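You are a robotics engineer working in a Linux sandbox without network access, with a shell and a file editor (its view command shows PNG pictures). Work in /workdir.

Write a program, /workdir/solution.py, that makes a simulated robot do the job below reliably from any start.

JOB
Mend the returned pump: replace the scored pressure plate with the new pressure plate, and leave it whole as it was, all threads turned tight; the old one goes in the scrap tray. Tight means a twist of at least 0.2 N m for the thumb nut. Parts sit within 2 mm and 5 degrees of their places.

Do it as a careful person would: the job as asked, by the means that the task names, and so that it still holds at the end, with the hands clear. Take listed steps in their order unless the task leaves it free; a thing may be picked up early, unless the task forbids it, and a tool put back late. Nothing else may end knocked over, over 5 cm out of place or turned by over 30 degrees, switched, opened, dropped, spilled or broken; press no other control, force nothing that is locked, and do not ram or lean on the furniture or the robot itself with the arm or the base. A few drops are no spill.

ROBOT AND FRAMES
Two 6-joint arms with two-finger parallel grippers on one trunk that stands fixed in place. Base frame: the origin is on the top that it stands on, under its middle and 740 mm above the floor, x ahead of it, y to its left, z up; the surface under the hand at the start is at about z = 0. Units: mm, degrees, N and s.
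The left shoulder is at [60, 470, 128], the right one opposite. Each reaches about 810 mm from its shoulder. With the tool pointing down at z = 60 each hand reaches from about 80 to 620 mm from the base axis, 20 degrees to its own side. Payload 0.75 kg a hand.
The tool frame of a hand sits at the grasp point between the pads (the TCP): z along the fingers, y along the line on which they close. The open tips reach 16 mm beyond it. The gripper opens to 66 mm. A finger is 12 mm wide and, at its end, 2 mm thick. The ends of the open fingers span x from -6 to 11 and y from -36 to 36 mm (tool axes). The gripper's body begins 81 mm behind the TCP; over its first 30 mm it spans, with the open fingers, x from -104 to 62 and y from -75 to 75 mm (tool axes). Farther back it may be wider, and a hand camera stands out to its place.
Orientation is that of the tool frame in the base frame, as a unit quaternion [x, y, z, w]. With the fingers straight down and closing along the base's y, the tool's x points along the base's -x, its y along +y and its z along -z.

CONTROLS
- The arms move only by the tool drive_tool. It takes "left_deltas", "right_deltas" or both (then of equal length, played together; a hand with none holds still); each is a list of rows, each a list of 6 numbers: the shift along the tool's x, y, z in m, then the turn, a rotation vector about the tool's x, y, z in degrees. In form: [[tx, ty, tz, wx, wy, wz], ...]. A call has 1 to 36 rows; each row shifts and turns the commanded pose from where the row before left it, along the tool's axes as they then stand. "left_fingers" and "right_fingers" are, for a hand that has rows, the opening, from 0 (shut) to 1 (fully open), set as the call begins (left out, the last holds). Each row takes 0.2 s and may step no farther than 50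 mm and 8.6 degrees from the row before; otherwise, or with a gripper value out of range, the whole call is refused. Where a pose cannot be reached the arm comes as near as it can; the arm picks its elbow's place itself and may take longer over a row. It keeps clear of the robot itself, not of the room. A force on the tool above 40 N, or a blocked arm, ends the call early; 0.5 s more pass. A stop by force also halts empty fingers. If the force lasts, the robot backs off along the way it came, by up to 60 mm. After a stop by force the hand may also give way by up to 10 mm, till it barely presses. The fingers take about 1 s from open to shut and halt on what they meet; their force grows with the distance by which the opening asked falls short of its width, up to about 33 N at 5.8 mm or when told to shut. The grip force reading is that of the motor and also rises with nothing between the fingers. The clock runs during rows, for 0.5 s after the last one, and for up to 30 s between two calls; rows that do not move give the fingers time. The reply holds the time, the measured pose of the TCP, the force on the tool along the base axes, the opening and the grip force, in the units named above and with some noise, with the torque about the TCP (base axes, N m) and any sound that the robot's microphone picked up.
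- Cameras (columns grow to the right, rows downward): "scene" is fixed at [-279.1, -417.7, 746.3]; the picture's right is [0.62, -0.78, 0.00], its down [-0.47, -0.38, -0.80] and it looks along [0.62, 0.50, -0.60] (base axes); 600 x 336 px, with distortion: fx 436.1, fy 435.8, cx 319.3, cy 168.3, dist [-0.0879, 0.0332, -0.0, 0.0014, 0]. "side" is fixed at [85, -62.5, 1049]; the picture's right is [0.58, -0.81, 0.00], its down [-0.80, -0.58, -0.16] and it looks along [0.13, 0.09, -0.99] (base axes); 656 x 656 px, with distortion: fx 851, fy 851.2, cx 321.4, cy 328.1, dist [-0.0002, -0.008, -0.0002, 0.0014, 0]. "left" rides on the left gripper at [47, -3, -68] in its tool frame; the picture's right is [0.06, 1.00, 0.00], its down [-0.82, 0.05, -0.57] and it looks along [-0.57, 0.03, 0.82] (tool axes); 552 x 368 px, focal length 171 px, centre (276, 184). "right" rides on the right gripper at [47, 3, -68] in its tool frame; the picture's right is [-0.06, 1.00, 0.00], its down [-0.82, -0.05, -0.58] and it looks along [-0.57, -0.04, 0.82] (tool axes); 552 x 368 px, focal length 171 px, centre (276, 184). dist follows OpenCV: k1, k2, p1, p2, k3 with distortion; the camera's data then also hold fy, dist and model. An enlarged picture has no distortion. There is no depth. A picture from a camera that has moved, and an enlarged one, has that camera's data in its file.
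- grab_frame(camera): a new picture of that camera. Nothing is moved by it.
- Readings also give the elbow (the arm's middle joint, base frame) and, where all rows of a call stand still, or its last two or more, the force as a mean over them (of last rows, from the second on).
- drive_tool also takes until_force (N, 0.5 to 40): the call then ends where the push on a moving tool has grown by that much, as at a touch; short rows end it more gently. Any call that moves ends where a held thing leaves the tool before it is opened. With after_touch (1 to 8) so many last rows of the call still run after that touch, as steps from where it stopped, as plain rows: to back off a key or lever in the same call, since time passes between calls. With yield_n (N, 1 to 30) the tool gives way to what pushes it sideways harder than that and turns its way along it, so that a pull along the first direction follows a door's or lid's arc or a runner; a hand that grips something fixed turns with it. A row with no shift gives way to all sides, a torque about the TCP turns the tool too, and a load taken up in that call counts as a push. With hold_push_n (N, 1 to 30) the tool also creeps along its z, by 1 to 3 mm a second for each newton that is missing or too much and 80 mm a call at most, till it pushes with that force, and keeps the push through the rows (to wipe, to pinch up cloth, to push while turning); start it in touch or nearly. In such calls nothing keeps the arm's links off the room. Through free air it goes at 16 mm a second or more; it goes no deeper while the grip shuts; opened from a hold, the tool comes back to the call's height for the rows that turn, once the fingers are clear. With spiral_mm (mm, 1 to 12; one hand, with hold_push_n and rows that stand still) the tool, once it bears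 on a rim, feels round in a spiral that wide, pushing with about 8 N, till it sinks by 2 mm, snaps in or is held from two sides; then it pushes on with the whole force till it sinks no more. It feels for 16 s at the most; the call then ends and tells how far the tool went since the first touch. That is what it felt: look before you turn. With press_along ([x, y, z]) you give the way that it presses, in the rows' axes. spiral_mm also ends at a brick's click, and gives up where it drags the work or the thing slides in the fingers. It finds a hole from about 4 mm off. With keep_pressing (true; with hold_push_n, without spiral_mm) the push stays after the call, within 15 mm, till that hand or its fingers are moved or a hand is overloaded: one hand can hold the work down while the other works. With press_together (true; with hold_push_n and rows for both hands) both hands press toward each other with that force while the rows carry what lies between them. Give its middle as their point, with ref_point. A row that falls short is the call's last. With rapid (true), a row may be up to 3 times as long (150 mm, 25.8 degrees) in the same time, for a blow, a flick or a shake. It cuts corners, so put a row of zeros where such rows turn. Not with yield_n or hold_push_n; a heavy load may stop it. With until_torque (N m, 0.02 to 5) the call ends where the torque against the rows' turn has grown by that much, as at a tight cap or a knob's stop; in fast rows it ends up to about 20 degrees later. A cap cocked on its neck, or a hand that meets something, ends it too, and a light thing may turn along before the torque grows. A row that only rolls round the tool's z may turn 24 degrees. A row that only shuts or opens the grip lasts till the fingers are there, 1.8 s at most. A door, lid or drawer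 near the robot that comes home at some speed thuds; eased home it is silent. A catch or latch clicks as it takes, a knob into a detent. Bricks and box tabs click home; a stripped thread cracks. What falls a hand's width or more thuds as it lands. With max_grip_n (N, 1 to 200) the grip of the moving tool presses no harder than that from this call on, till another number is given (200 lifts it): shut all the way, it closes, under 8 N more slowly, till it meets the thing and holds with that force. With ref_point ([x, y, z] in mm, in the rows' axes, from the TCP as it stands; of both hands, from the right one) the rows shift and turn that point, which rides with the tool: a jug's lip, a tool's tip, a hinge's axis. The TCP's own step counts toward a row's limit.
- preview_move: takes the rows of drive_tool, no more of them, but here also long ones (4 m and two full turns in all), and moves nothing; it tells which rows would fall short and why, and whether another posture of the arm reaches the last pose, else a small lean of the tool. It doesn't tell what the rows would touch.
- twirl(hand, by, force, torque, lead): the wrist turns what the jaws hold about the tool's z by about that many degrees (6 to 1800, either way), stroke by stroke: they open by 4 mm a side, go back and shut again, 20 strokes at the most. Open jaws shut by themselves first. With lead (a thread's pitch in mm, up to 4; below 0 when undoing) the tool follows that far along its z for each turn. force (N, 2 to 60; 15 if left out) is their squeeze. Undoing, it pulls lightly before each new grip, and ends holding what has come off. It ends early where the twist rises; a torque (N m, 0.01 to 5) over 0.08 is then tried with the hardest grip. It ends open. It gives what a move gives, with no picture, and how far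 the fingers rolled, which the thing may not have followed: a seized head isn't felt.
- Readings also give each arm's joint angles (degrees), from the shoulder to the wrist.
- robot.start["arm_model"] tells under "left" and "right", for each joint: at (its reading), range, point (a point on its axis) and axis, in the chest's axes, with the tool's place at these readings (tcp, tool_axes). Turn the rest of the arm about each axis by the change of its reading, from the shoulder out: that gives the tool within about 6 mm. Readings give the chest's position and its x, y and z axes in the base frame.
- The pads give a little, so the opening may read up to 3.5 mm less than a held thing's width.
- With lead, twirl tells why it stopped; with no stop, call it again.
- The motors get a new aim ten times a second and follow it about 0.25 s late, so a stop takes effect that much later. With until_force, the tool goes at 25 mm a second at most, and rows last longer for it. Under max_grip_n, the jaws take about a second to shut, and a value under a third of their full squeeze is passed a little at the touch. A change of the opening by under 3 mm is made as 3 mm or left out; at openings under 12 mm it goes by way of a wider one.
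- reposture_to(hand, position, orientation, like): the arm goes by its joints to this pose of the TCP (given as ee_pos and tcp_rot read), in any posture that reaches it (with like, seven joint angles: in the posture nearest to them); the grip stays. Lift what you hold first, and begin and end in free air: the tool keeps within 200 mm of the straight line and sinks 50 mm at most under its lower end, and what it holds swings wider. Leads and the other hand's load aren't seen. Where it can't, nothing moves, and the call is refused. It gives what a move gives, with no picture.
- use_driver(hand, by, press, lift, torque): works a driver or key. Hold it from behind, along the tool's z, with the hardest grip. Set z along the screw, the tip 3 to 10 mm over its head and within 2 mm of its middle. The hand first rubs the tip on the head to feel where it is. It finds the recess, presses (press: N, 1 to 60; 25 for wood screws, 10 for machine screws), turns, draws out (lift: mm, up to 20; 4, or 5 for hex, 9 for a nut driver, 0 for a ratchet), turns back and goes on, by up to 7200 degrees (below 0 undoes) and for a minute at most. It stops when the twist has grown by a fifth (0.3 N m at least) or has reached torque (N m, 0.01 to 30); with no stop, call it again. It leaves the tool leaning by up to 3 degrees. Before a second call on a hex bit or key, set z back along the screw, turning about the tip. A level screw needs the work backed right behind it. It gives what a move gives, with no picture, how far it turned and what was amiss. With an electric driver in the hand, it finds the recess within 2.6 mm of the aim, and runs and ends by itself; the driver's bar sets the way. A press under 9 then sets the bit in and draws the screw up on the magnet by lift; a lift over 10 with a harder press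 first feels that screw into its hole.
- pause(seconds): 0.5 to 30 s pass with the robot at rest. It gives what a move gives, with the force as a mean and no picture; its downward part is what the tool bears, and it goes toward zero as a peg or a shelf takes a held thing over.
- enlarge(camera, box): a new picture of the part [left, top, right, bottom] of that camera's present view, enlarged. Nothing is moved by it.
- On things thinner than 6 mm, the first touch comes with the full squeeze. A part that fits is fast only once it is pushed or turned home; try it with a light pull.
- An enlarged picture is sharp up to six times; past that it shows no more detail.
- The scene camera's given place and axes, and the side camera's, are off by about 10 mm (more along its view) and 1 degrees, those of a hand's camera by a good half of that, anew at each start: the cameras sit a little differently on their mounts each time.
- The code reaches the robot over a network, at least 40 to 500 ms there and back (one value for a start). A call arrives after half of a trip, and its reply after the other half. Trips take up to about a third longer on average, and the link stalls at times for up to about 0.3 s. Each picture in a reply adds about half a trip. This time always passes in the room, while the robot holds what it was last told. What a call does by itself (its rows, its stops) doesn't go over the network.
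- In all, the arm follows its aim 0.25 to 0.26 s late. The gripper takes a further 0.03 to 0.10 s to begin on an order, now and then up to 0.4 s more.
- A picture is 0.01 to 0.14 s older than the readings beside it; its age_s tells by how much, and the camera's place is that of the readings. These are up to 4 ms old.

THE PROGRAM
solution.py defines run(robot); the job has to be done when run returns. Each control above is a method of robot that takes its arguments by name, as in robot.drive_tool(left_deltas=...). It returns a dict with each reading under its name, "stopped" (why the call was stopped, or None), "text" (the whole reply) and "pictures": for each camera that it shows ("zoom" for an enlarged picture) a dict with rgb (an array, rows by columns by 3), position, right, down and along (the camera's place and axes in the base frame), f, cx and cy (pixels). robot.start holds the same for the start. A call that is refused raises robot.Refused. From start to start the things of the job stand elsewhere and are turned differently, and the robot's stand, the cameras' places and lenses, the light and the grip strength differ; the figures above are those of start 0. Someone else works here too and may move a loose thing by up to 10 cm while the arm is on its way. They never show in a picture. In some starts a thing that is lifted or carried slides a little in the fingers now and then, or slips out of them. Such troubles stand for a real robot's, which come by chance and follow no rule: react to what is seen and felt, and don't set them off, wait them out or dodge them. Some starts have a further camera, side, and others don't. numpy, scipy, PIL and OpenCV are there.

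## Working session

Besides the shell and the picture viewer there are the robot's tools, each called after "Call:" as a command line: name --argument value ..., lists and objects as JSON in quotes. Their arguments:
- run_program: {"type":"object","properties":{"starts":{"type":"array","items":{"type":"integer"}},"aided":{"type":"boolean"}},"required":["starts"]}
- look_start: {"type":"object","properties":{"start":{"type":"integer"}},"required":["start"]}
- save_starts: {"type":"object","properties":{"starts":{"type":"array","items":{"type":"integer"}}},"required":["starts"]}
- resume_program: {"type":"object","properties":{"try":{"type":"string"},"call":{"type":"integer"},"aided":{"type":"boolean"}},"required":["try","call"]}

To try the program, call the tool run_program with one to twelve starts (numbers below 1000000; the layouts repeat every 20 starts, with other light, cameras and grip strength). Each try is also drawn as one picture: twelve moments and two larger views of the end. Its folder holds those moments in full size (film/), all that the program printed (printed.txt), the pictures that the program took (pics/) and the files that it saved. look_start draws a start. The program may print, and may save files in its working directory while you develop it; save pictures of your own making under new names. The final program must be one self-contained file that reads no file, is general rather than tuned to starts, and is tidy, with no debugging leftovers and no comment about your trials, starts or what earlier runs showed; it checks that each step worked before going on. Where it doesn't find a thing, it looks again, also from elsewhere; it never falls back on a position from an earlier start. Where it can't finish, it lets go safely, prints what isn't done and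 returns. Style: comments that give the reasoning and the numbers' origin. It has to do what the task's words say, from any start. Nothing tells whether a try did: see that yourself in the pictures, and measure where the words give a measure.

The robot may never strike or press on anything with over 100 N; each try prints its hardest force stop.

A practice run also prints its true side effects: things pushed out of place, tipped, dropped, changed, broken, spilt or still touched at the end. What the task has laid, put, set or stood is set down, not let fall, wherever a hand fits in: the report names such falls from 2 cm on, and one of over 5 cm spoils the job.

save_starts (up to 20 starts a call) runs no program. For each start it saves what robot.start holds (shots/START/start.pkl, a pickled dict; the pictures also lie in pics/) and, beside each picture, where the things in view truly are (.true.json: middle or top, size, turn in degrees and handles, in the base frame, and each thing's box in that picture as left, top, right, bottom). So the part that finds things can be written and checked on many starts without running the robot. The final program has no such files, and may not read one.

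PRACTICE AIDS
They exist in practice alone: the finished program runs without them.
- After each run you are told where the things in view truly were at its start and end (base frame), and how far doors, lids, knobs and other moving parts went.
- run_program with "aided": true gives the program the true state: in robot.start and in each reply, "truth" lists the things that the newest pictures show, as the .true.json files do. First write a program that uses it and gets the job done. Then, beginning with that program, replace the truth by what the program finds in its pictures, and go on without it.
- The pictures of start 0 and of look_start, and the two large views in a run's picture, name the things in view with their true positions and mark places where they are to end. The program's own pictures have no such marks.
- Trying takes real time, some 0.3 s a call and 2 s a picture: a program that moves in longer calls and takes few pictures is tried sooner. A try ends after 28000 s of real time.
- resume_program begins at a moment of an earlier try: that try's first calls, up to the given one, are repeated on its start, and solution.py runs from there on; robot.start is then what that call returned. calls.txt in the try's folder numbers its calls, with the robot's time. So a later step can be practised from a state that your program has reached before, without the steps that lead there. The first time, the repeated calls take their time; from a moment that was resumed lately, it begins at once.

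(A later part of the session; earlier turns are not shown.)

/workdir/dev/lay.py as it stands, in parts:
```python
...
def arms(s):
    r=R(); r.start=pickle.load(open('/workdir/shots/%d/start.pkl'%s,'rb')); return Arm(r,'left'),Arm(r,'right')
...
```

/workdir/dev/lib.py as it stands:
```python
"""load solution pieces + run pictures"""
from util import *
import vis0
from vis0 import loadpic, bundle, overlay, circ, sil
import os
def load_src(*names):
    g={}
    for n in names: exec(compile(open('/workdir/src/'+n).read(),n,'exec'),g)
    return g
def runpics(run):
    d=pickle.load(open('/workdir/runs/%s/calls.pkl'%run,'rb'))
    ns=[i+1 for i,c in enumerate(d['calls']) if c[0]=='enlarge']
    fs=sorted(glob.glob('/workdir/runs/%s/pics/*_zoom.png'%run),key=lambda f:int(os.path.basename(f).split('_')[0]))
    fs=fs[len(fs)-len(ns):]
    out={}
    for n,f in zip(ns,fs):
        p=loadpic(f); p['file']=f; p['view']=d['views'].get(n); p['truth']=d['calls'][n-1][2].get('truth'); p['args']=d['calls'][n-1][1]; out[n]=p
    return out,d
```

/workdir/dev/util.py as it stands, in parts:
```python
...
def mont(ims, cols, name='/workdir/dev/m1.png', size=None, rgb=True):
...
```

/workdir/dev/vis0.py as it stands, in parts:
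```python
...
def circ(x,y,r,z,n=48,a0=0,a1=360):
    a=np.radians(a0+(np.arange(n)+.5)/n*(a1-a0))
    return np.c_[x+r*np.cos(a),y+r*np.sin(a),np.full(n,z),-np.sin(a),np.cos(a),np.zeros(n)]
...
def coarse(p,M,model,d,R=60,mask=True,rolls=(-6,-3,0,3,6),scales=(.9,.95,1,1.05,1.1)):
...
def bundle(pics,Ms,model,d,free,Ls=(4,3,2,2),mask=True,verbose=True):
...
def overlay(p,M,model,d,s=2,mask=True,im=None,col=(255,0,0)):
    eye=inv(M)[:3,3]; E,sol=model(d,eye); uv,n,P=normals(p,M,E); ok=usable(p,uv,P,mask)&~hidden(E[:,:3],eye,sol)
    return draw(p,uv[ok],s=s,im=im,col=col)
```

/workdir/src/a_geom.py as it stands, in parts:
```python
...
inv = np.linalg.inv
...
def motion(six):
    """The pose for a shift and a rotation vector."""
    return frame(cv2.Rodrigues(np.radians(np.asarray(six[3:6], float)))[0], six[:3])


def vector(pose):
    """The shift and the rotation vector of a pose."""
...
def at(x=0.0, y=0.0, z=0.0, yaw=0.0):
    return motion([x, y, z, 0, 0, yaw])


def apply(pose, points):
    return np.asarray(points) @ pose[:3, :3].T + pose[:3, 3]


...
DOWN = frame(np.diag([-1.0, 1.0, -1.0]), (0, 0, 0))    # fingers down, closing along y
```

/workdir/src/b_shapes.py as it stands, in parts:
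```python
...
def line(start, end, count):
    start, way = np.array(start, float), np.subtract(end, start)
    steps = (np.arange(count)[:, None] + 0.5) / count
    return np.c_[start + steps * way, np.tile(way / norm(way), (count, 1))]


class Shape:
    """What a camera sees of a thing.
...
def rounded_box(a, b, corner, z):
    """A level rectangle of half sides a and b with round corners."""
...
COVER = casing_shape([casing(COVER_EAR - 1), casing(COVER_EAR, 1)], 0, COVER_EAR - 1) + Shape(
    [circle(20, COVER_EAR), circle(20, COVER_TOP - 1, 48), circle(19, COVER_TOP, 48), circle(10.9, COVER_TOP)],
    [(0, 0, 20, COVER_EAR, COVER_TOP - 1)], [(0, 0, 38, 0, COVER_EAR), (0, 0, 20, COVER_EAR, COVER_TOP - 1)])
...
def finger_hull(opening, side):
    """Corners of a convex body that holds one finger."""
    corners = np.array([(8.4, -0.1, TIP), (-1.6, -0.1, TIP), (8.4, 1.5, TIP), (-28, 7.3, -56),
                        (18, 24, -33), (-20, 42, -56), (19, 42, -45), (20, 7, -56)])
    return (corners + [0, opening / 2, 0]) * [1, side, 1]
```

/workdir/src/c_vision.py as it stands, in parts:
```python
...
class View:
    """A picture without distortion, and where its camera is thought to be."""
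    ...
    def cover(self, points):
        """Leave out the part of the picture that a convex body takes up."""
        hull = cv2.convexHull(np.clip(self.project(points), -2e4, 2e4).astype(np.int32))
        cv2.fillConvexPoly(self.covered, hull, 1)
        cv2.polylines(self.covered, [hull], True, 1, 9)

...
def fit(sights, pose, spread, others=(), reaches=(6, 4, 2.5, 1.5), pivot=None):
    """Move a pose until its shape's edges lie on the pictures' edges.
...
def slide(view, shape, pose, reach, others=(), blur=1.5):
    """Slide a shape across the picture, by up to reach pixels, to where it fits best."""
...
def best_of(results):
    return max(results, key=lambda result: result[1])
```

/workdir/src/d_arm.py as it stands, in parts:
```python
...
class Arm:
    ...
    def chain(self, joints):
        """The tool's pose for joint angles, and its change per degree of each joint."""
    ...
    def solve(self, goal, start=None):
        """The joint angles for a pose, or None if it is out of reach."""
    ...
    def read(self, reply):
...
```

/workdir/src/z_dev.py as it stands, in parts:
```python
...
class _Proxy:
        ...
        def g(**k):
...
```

View /workdir/dev/m1.png

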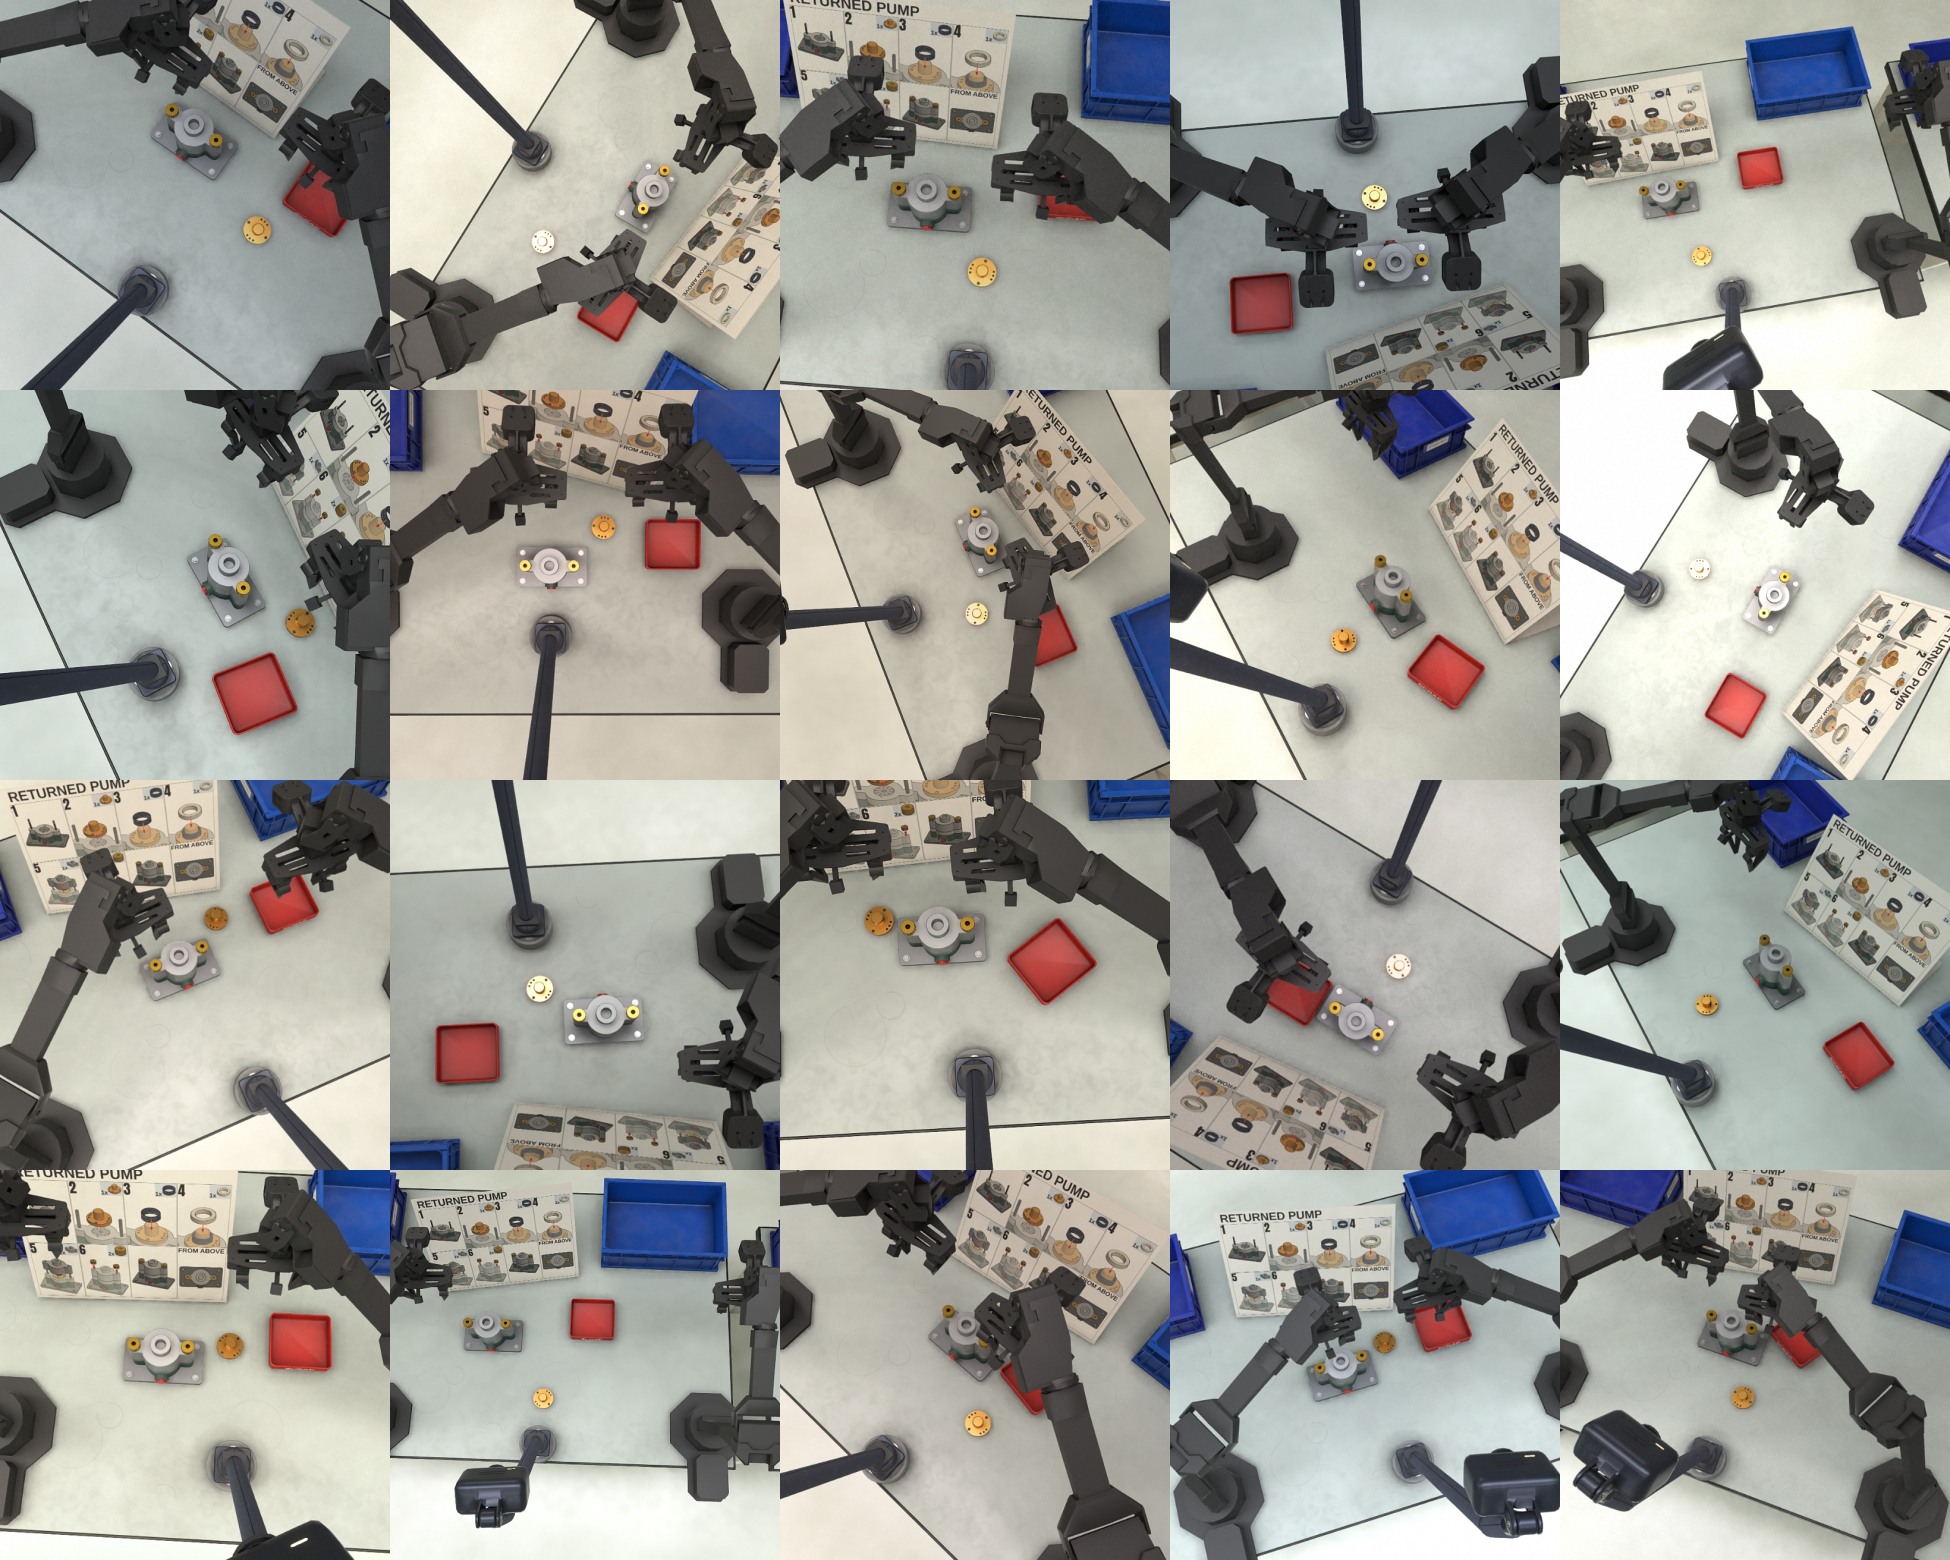

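View /workdir/dev/m2.png

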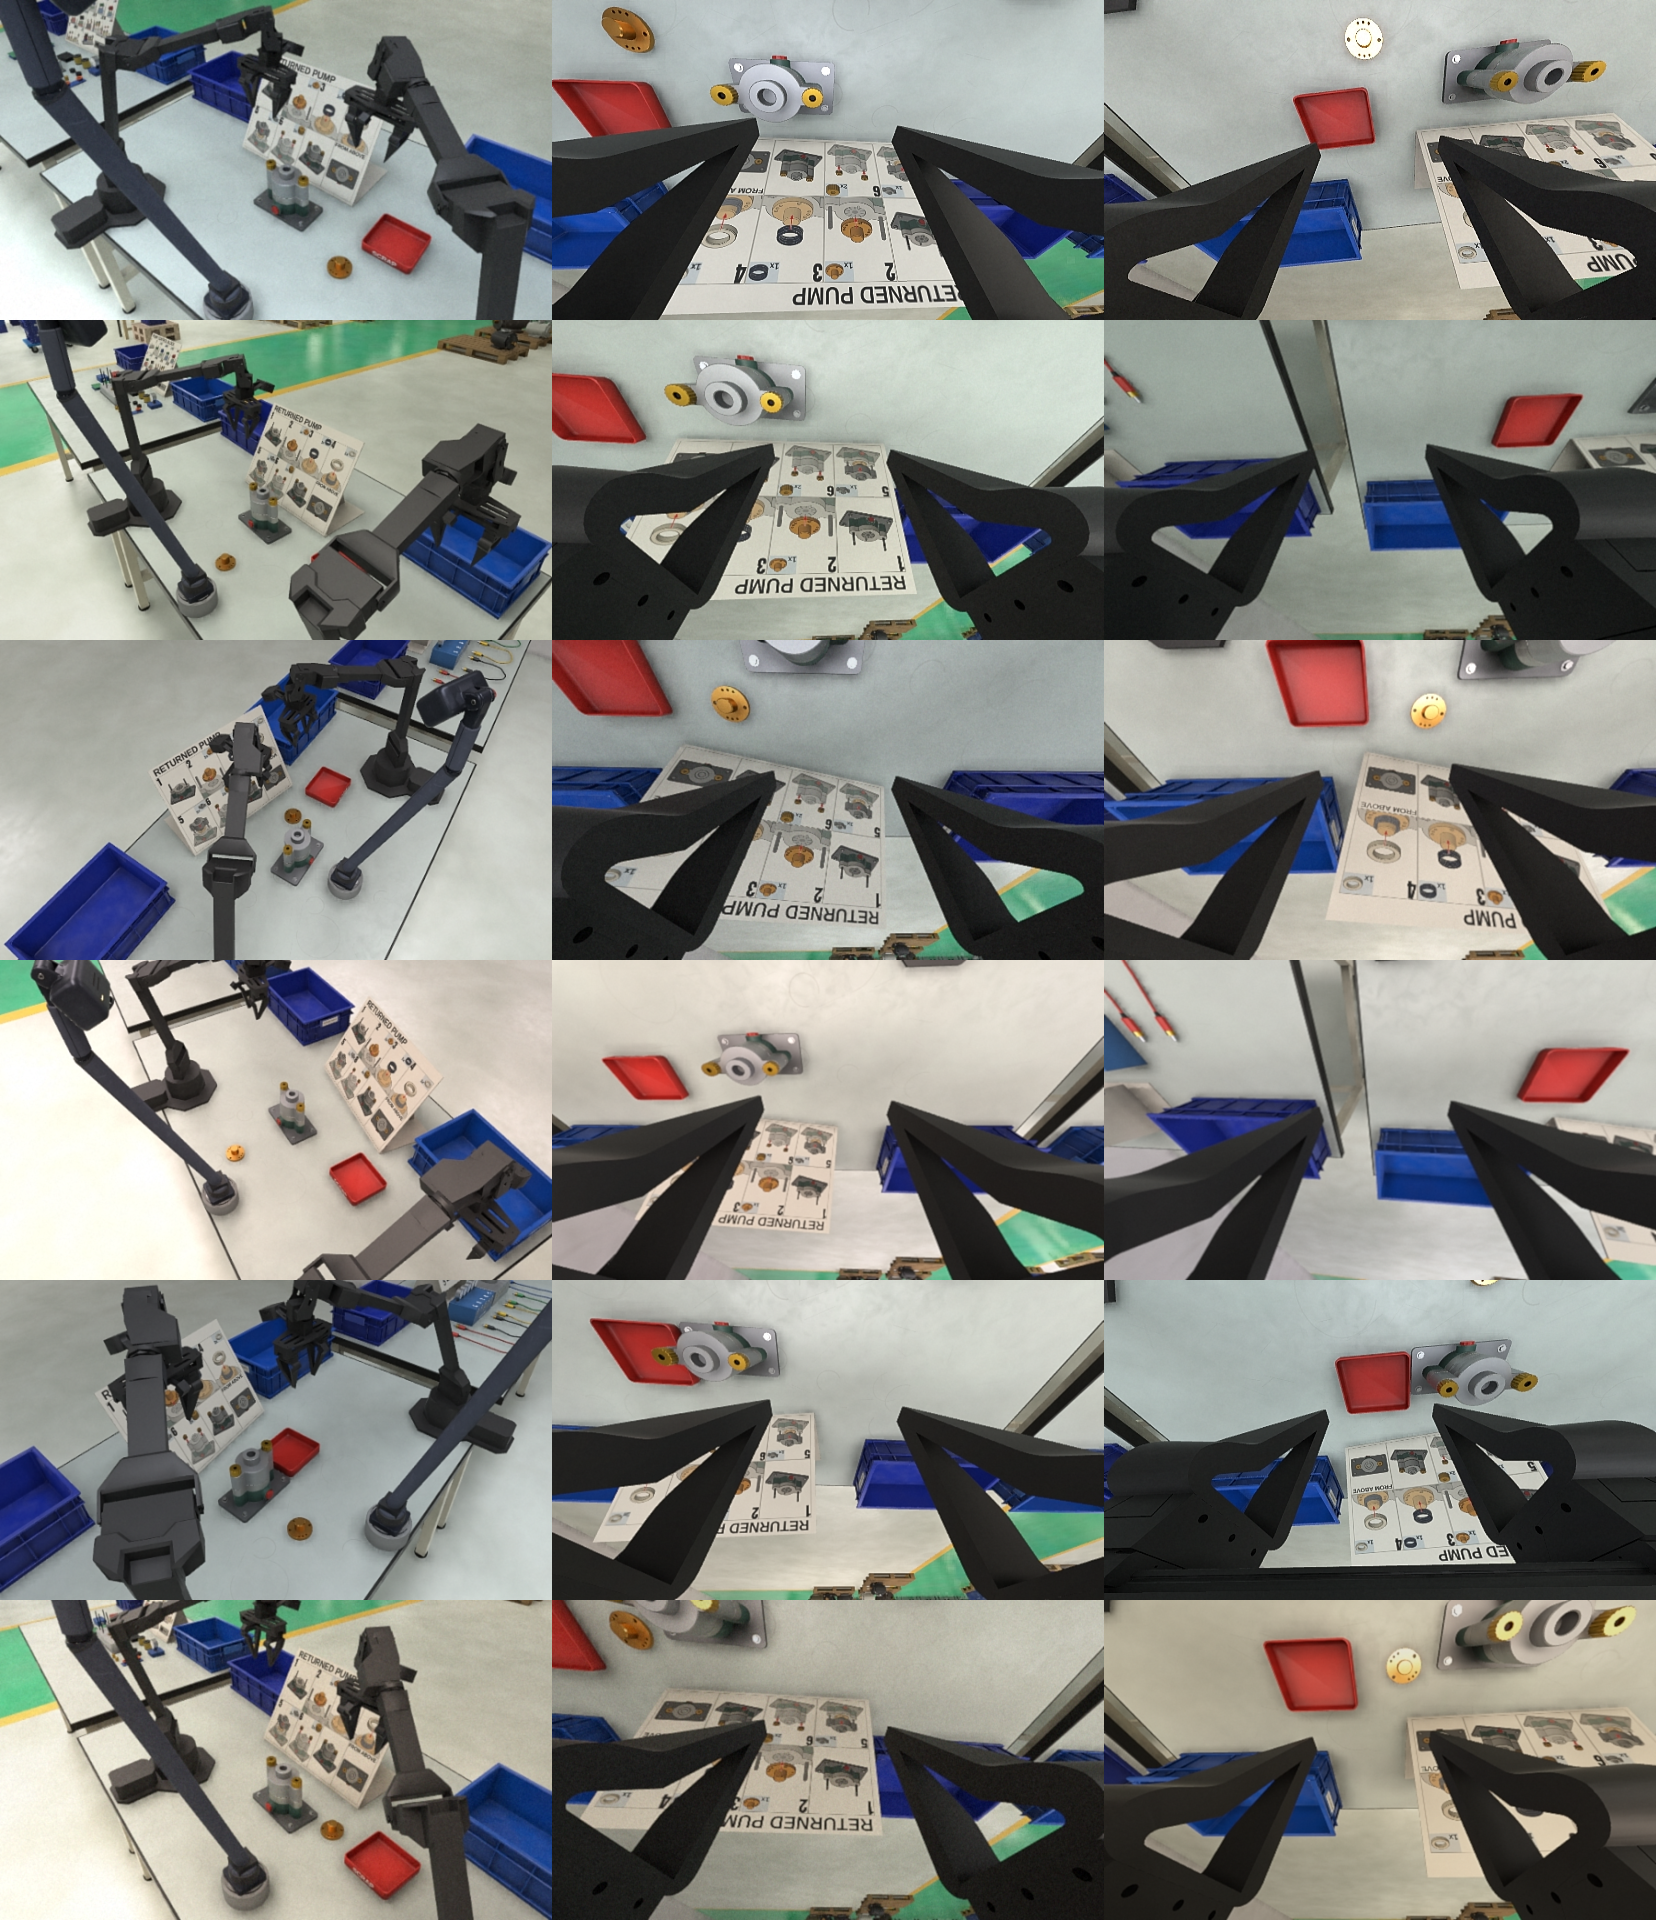

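```bash
cd /workdir/dev && cat > st.py <<'EOF'
from lay import *
import sys
run,s,lo,hi=sys.argv[1],int(sys.argv[2]),int(sys.argv[3]),int(sys.argv[4])
d=pickle.load(open('/workdir/runs/%s/calls.pkl'%run,'rb')); a,b=arms(s)
a.read(d['calls'][0][2]); aim=a.chain(a.joints)[0]; q=a.joints.copy(); pj=a.joints.copy()
for i,(n,k,r) in enumerate(d['calls']):
    if n!='drive_tool' or 'left_deltas' not in k: continue
    for row in k['left_deltas']: aim=aim@motion(np.array(row)*[1000,1000,1000,1,1,1])
    a.read(r); q2=a.solve(aim)
    if lo<=i+1<=hi: print(i+1,len(k['left_deltas']),'daim',(q2-q).round(2),'dq',(a.joints-pj).round(2),'trail',(q2-a.joints).round(2),a.force.round(0))
    q=q2; pj=a.joints.copy()
EOF
python3 st.py 009_start2 2 104 124
```

```text
104 2 daim [ 0.39  0.52  3.18 -0.39 -3.58  0.55] dq [ 0.04  0.58  2.41 -0.23 -2.88  0.1 ] trail [ 0.11  0.09  0.7  -0.12 -0.62  0.45] [ 2. -1.  1.]
107 1 daim [ 0.19 -0.    0.98 -0.   -1.43  0.17] dq [ 0.28  0.04  1.13 -0.11 -1.5   0.4 ] trail [ 0.02  0.05  0.55 -0.01 -0.55  0.22] [ 1. -0.  2.]
108 1 daim [-0.   -0.   -0.75 -0.2   0.33 -0.  ] dq [ 0.06  0.02 -0.1  -0.18 -0.01  0.1 ] trail [-0.03  0.03 -0.1  -0.03 -0.22  0.12] [-1.  1.  1.]
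109 10 daim [-0.32  1.7   3.86  0.36 -4.99 -0.58] dq [-0.05  1.37  3.4   0.28 -4.84 -0.3 ] trail [-0.31  0.36  0.35  0.05 -0.37 -0.16] [2. 1. 1.]
110 1 daim [-0.09  0.2   0.   -0.13 -0.06 -0.  ] dq [-0.04  0.16  0.09  0.02 -0.14 -0.1 ] trail [-0.36  0.4   0.26 -0.1  -0.29 -0.06] [ 0. -0.  1.]
111 1 daim [ 0.    0.   -0.   -0.15 -0.04 -0.  ] dq [-0.01  0.03 -0.01 -0.    0.03  0.  ] trail [-0.35  0.37  0.27 -0.25 -0.36 -0.06] [-0.  0.  2.]
112 1 daim [ 0.   -0.   -0.   -0.13 -0.07  0.  ] dq [-0.1   0.12  0.01 -0.4   0.    0.  ] trail [-0.26  0.25  0.25  0.02 -0.42 -0.06] [-1.  1.  0.]
113 1 daim [-0.   -0.   -0.71  0.57  0.47 -0.  ] dq [-0.02  0.06 -0.31  0.19  0.06  0.  ] trail [-0.24  0.18 -0.15  0.4  -0.01 -0.06] [-3.  4. -1.]
114 1 daim [ 0.    0.   -0.    0.32  0.26  0.  ] dq [-0.    0.13 -0.18  0.3   0.34  0.  ] trail [-0.24  0.05  0.04  0.42 -0.1  -0.06] [-2.  3. -1.]
115 1 daim [ 0.   -0.   -0.    0.02  0.14 -0.  ] dq [-0.    0.01 -0.02 -0.   -0.02  0.  ] trail [-0.23  0.04  0.05  0.44  0.06 -0.06] [-1.  0.  0.]
116 1 daim [-0.   -0.    0.    0.03  0.18  0.  ] dq [ 0.03  0.04 -0.04  0.32  0.36  0.  ] trail [-0.27 -0.    0.09  0.15 -0.11 -0.06] [-2.  4. -0.]
117 1 daim [-0.   -0.    0.   -0.46 -0.33 -0.  ] dq [-0.02  0.   -0.01 -0.11 -0.23  0.  ] trail [-0.25 -0.01  0.1  -0.2  -0.21 -0.06] [-0. -0.  0.]
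118 1 daim [ 0.    0.   -0.   -0.22  0.31  0.  ] dq [-0.06  0.   -0.   -0.08 -0.08 -0.1 ] trail [-0.19 -0.01  0.1  -0.33  0.18  0.04] [ 0. -2.  1.]
119 1 daim [ 0.    0.   -0.   -0.    0.19 -0.  ] dq [ 0.01  0.02  0.03 -0.49  0.31  0.  ] trail [-0.2  -0.03  0.07  0.16  0.06  0.04] [-2.  4.  0.]
120 1 daim [-0.   -0.   -0.36  0.07  0.03 -0.  ] dq [-0.04 -0.02 -0.07  0.28  0.13  0.  ] trail [-0.16 -0.   -0.21 -0.05 -0.04  0.04] [-2.  4.  0.]
121 1 daim [ 0.    0.   -0.    0.28 -0.38  0.  ] dq [ 0.02  0.08 -0.32  0.11 -0.11 -0.1 ] trail [-0.18 -0.09  0.11  0.12 -0.31  0.14] [0. 2. 1.]
124 1 daim [ 0.  0. -0. -0.  0.  0.] dq [-0.06  0.   -0.11 -0.13  0.19  0.1 ] trail [-0.11 -0.09  0.22  0.25 -0.5   0.04] [-2.  4.  0.]
```

```bash
cd /workdir/dev && cat > m_in3.py <<'EOF'
from lay import *
out=[]
def star(ro,ri,z,n=20,k=2):
    a=np.radians(np.arange(2*n+1)*180/n); r=np.where(np.arange(2*n+1)%2,ri,ro); c=np.c_[r*np.cos(a),r*np.sin(a),np.full(len(a),z)]
    return np.vstack([line(c[i],c[i+1],k) for i in range(2*n)])
def model(d,eye):
    E=[star(d['ro'],d['ri'],15,k=1),star(d['ro2'],d['ri2'],d['h'],k=1),star(d['ro'],d['ri'],d['z0'],k=1),circ(0,0,d['b'],d['bz'],30)]
    return np.vstack(E),[(0,0,d['ri']+.2,d['z0'],15.5,d['b'])]
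d=dict(ro=12.5,ri=11.7,ro2=11.9,ri2=11.1,h=15.8,z0=.8,b=4.23,bz=15.3)
pics=[];Ms=[]
for run in ('008_start2','008_start17'):
  P,dd=runpics(run); ns=sorted(P)
  for i in (6,7,8,10,13,14,16):
    p=P[ns[i]]; v=View(p,p['view']['camera']); T=p['view']['pose']@at(z=19+(40 if i in (10,16) else 0))@DOWN
    for s in (1,-1): v.cover(apply(p['view']['pose'],finger_hull(p['view']['opening'],s)))
    S=Shape([model(d,0)[0]],[],model(d,0)[1])
    G=sorted([slide(v,S,at(*(dz*v.camera[:3,2]))@T@at(yaw=y),40) for y in range(0,18,3) for dz in (-4,-2,0,2,4)],key=lambda g:-g[1])
    q,sh=best_of([fit([(v,S)],g,[3,3,3,3,3,3]) for g,_ in G[:4]]); print(i,round(sh,2),vector(inv(T)@q).round(1))
    if sh>.5: pics.append(p); Ms.append(inv(v.camera)@q)
Ms,d=bundle(pics,Ms,model,d,[k for k in d if k!='ro'],Ls=(3,2,2,2),mask=False)
out+=[overlay(pics[i],Ms[i],model,d,s=3,mask=False)[300:1000,300:1350] for i in (0,3)]
print([vector(inv(p['view']['pose'])@p['view']['camera']@M)[:3].round(1) for p,M in zip(pics,Ms)])
def model(d,eye):
    E=[COVER.edges]+[circ(0,s*52,r,z,24) for s in (1,-1) for r,z in ((d['r'],d['z']),(d['r2'],41.2))]+[circ(0,0,d['b'],60.2,40)]
    return np.vstack(E),[(0,0,39,0,40),(0,0,20,41,60)]
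d=dict(r=4.6,z=40.2,r2=5.6,b=10)
P,dd=runpics('008_start2'); pics=[P[148],P[134]]; Ms=[inv(P[148]['view']['camera'])@at(205,210),inv(P[134]['view']['mount'])@at(z=60.2)@DOWN]
Ms=[vis0.coarse(p,M,model,d,rolls=(-1,0,1),scales=(.98,1,1.02)) for p,M in zip(pics,Ms)]
Ms,d=bundle(pics,Ms,model,d,[],Ls=(4,3)); Ms,d=bundle(pics,Ms,model,d,list(d),Ls=(2,2,2),mask=False)
out+=[overlay(pics[i],Ms[i],model,d,s=2,mask=False) for i in (0,1)]
def model(d,eye):
    return np.vstack([rounded_box(65,60,10,28)*[d['a']/65,d['b']/60,1,1,1,1]]),[]
L=pickle.load(open('/workdir/runs/004_start9/log.pkl','rb')); print(type(L),[l[0] for l in L][:40] if isinstance(L,list) else list(L))
for s,c in ((6,'right'),(15,'right')):
    im=cv2.imread('/workdir/shots/%d/pics/000_%s.png'%(s,c))[...,::-1]; out.append(cv2.resize(im[0:134,110:310],None,fx=4,fy=4,interpolation=cv2.INTER_CUBIC))
mont(out,2,size=(750,500))
EOF
python3 m_in3.py 2>&1 | cut -c1-600
```

```text
6 0.74 [-1.4 -0.   3.2  0.6  0.6  5.1]
7 0.73 [-1.7 -0.1  3.3  0.3  0.8  2. ]
8 0.74 [-1.6 -0.1  3.1  0.3  0.8  1.9]
10 0.74 [-2.2 -0.3 10.6 -0.2 -0.1  2.6]
13 0.72 [-1.9 -0.1  2.6  0.1  0.8  4.6]
14 0.75 [-1.7 -0.1  2.3  0.   0.8  4.3]
16 0.74 [-3.9  0.1 10.2  0.1  0.   4.8]
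6 0.74 [-1.8 -0.1  2.7 -0.3  0.7  9.4]
7 0.73 [-1.4 -0.1  2.4  0.  -0.4  2.5]
8 0.73 [-1.2 -0.   2.1  0.4 -0.4  2.7]
10 0.76 [-1.  -1.8  9.3  0.1  0.1  2.6]
13 0.71 [-1.   0.1  2.5  0.4 -0.3  6.4]
14 0.75 [-1.1  0.1  2.8  0.2  0.3 10.9]
16 0.33 [15.8  0.4 22.  -0.1 -1.6  3. ]
med [0.16 0.14 0.12 0.14 0.17 0.16 0.14 0.15 0.17 0.21 0.19 0.17 0.2 ]
ri=11.73(0.67), ro2=51.24(8.80), ri2=0.35(0.21), h=15.82(0.04), z0=1.43(0.39), b=4.13(0.12), bz=15.38(0.02)
[array([ 1.9, -0.1, 15.3]), array([ 2.2, -0.1, 15.1]), array([ 2.2, -0.1, 15.2]), array([ 2.6, -0.4, 47.9]), array([ 2.3, -0.1, 15.9]), array([ 2.2, -0.1, 16. ]), array([ 4.3,  0. , 48.4]), array([ 2.2, -0.1, 15.9]), array([ 1.8, -0.1, 16.1]), array([ 1.7, -0. , 16.3]), array([ 1.3, -1.8, 49.3]), array([ 1.5,  0. , 15.9]), array([ 1.6,  0.1, 15.6])]
med [0.29 0.13]

med [0.14 0.13]
r=4.36(0.01), z=40.01(0.03), r2=5.31(0.02), b=9.88(0.01)
Traceback (most recent call last):
  File "/workdir/dev/m_in3.py", line 33, in <module>
    L=pickle.load(open('/workdir/runs/004_start9/log.pkl','rb')); print(type(L),[l[0] for l in L][:40] if isinstance(L,list) else list(L))
                                                                                 ~^^^
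KeyError: 0
```

View /workdir/dev/m1.png

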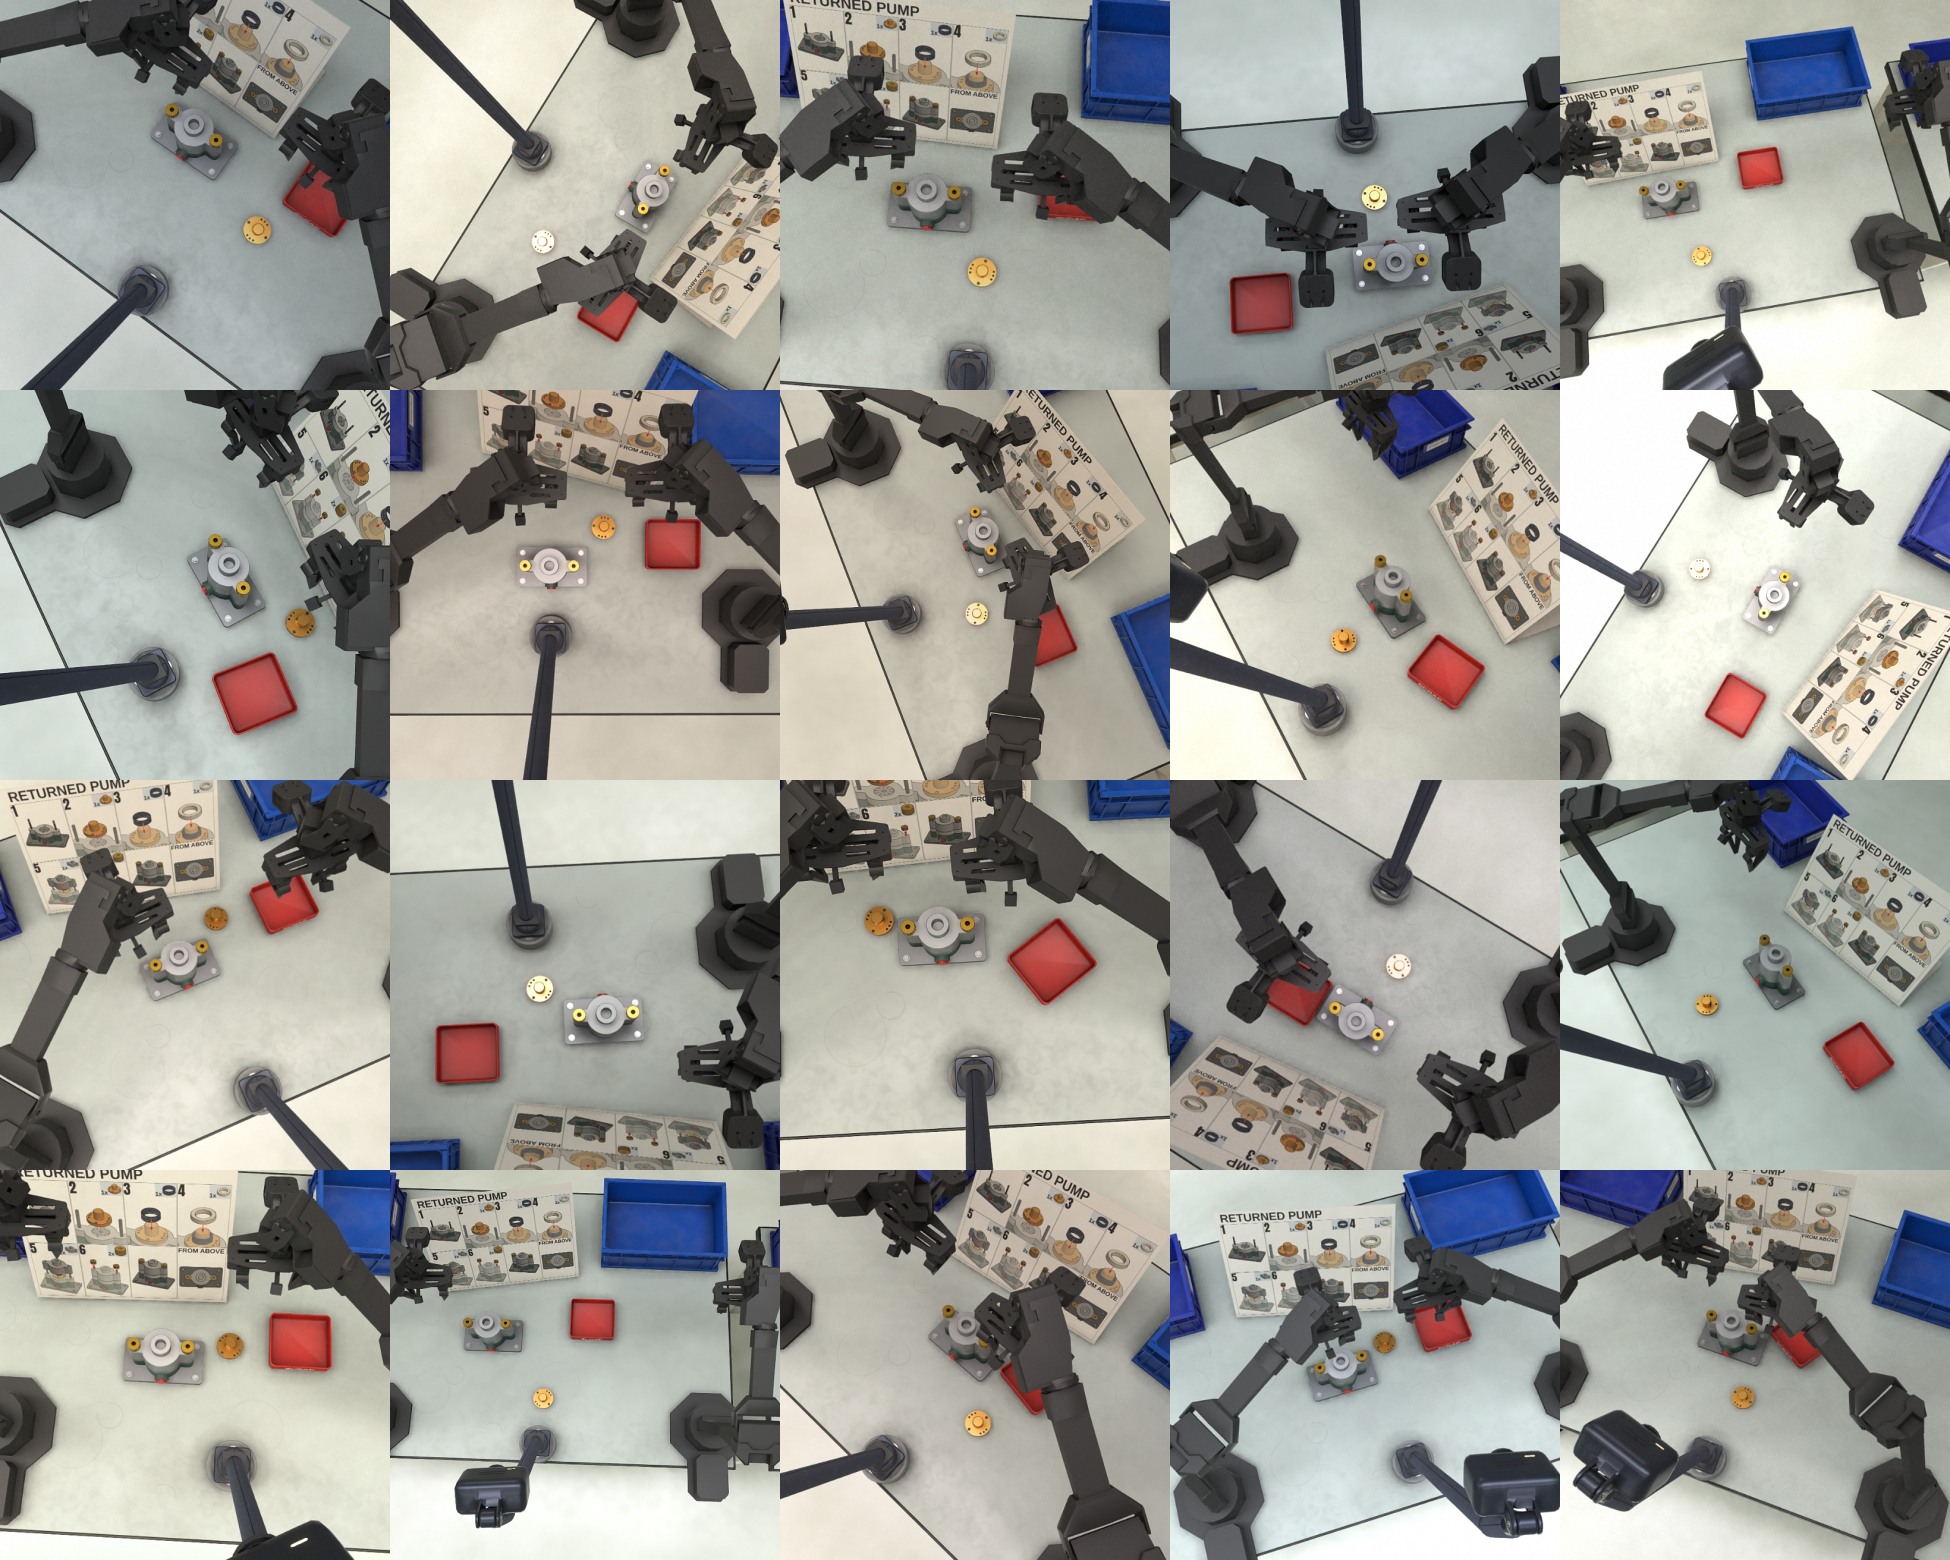

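```bash
cd /workdir/dev && sed -i -e 's/,k=1)/,k=2)/g' -e 's/d=dict(ro=12.5,ri=11.7,ro2=11.9,ri2=11.1/d=dict(ro=13,ri=12.1,ro2=12.3,ri2=11.5/' -e '/^L=pickle/d' m_in3.py && python3 m_in3.py 2>&1 | cut -c1-600 && python3 -c "
import cv2; im=cv2.imread('m1.png'); cv2.imwrite('m1.png',cv2.resize(im,None,fx=.8,fy=.8,interpolation=cv2.INTER_AREA))"
```

```text
6 0.83 [-0.1  0.   1.1  0.6  1.   5.1]
7 0.77 [-0.4 -0.   1.2  0.4  1.2  2.1]
8 0.74 [-0.4 -0.   1.   0.4  1.4  2.1]
10 0.73 [-0.8 -0.2  7.3 -0.1  0.4  2.6]
13 0.78 [-0.5 -0.   0.4  0.1  1.2  4.5]
14 0.77 [-0.4 -0.   0.3  0.1  1.4  4.4]
16 0.71 [-2.6  0.2  6.8  0.1  0.6  4.7]
6 0.81 [-0.4 -0.   0.3 -0.2  1.1  9.5]
7 0.76 [-0.  -0.   0.   0.   0.   2.4]
8 0.75 [ 0.1 -0.  -0.3  0.1  0.2  2.5]
10 0.75 [ 0.5 -1.8  5.7  0.1  0.6  2.7]
13 0.77 [0.4 0.1 0.1 0.3 0.1 6.3]
14 0.76 [ 0.3  0.1  0.4  0.1  0.7 10.8]
16 0.44 [11.3 -0.5 28.  -1.  -9.   9.6]
med [0.12 0.12 0.1  0.11 0.1  0.11 0.12 0.12 0.12 0.12 0.11 0.13 0.1 ]
ri=12.23(0.01), ro2=12.22(0.01), ri2=11.50(0.01), h=15.91(0.01), z0=0.79(0.02), b=4.31(0.00), bz=15.40(0.01)
[array([-0.1,  0. , 18.2]), array([ 0.2,  0. , 18.1]), array([ 0.2,  0. , 18.2]), array([ 0.7, -0.2, 52.1]), array([ 0.3, -0. , 18.9]), array([ 0.2, -0. , 19. ]), array([ 2.4,  0.2, 52.6]), array([ 0.2, -0. , 19. ]), array([-0.2, -0. , 19.3]), array([-0.3, -0. , 19.5]), array([-0.7, -1.9, 53.6]), array([-0.5,  0.1, 19.1]), array([-0.5,  0.1, 18.8])]
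med [0.29 0.13]

med [0.14 0.13]
r=4.36(0.01), z=40.01(0.03), r2=5.31(0.02), b=9.88(0.01)
```

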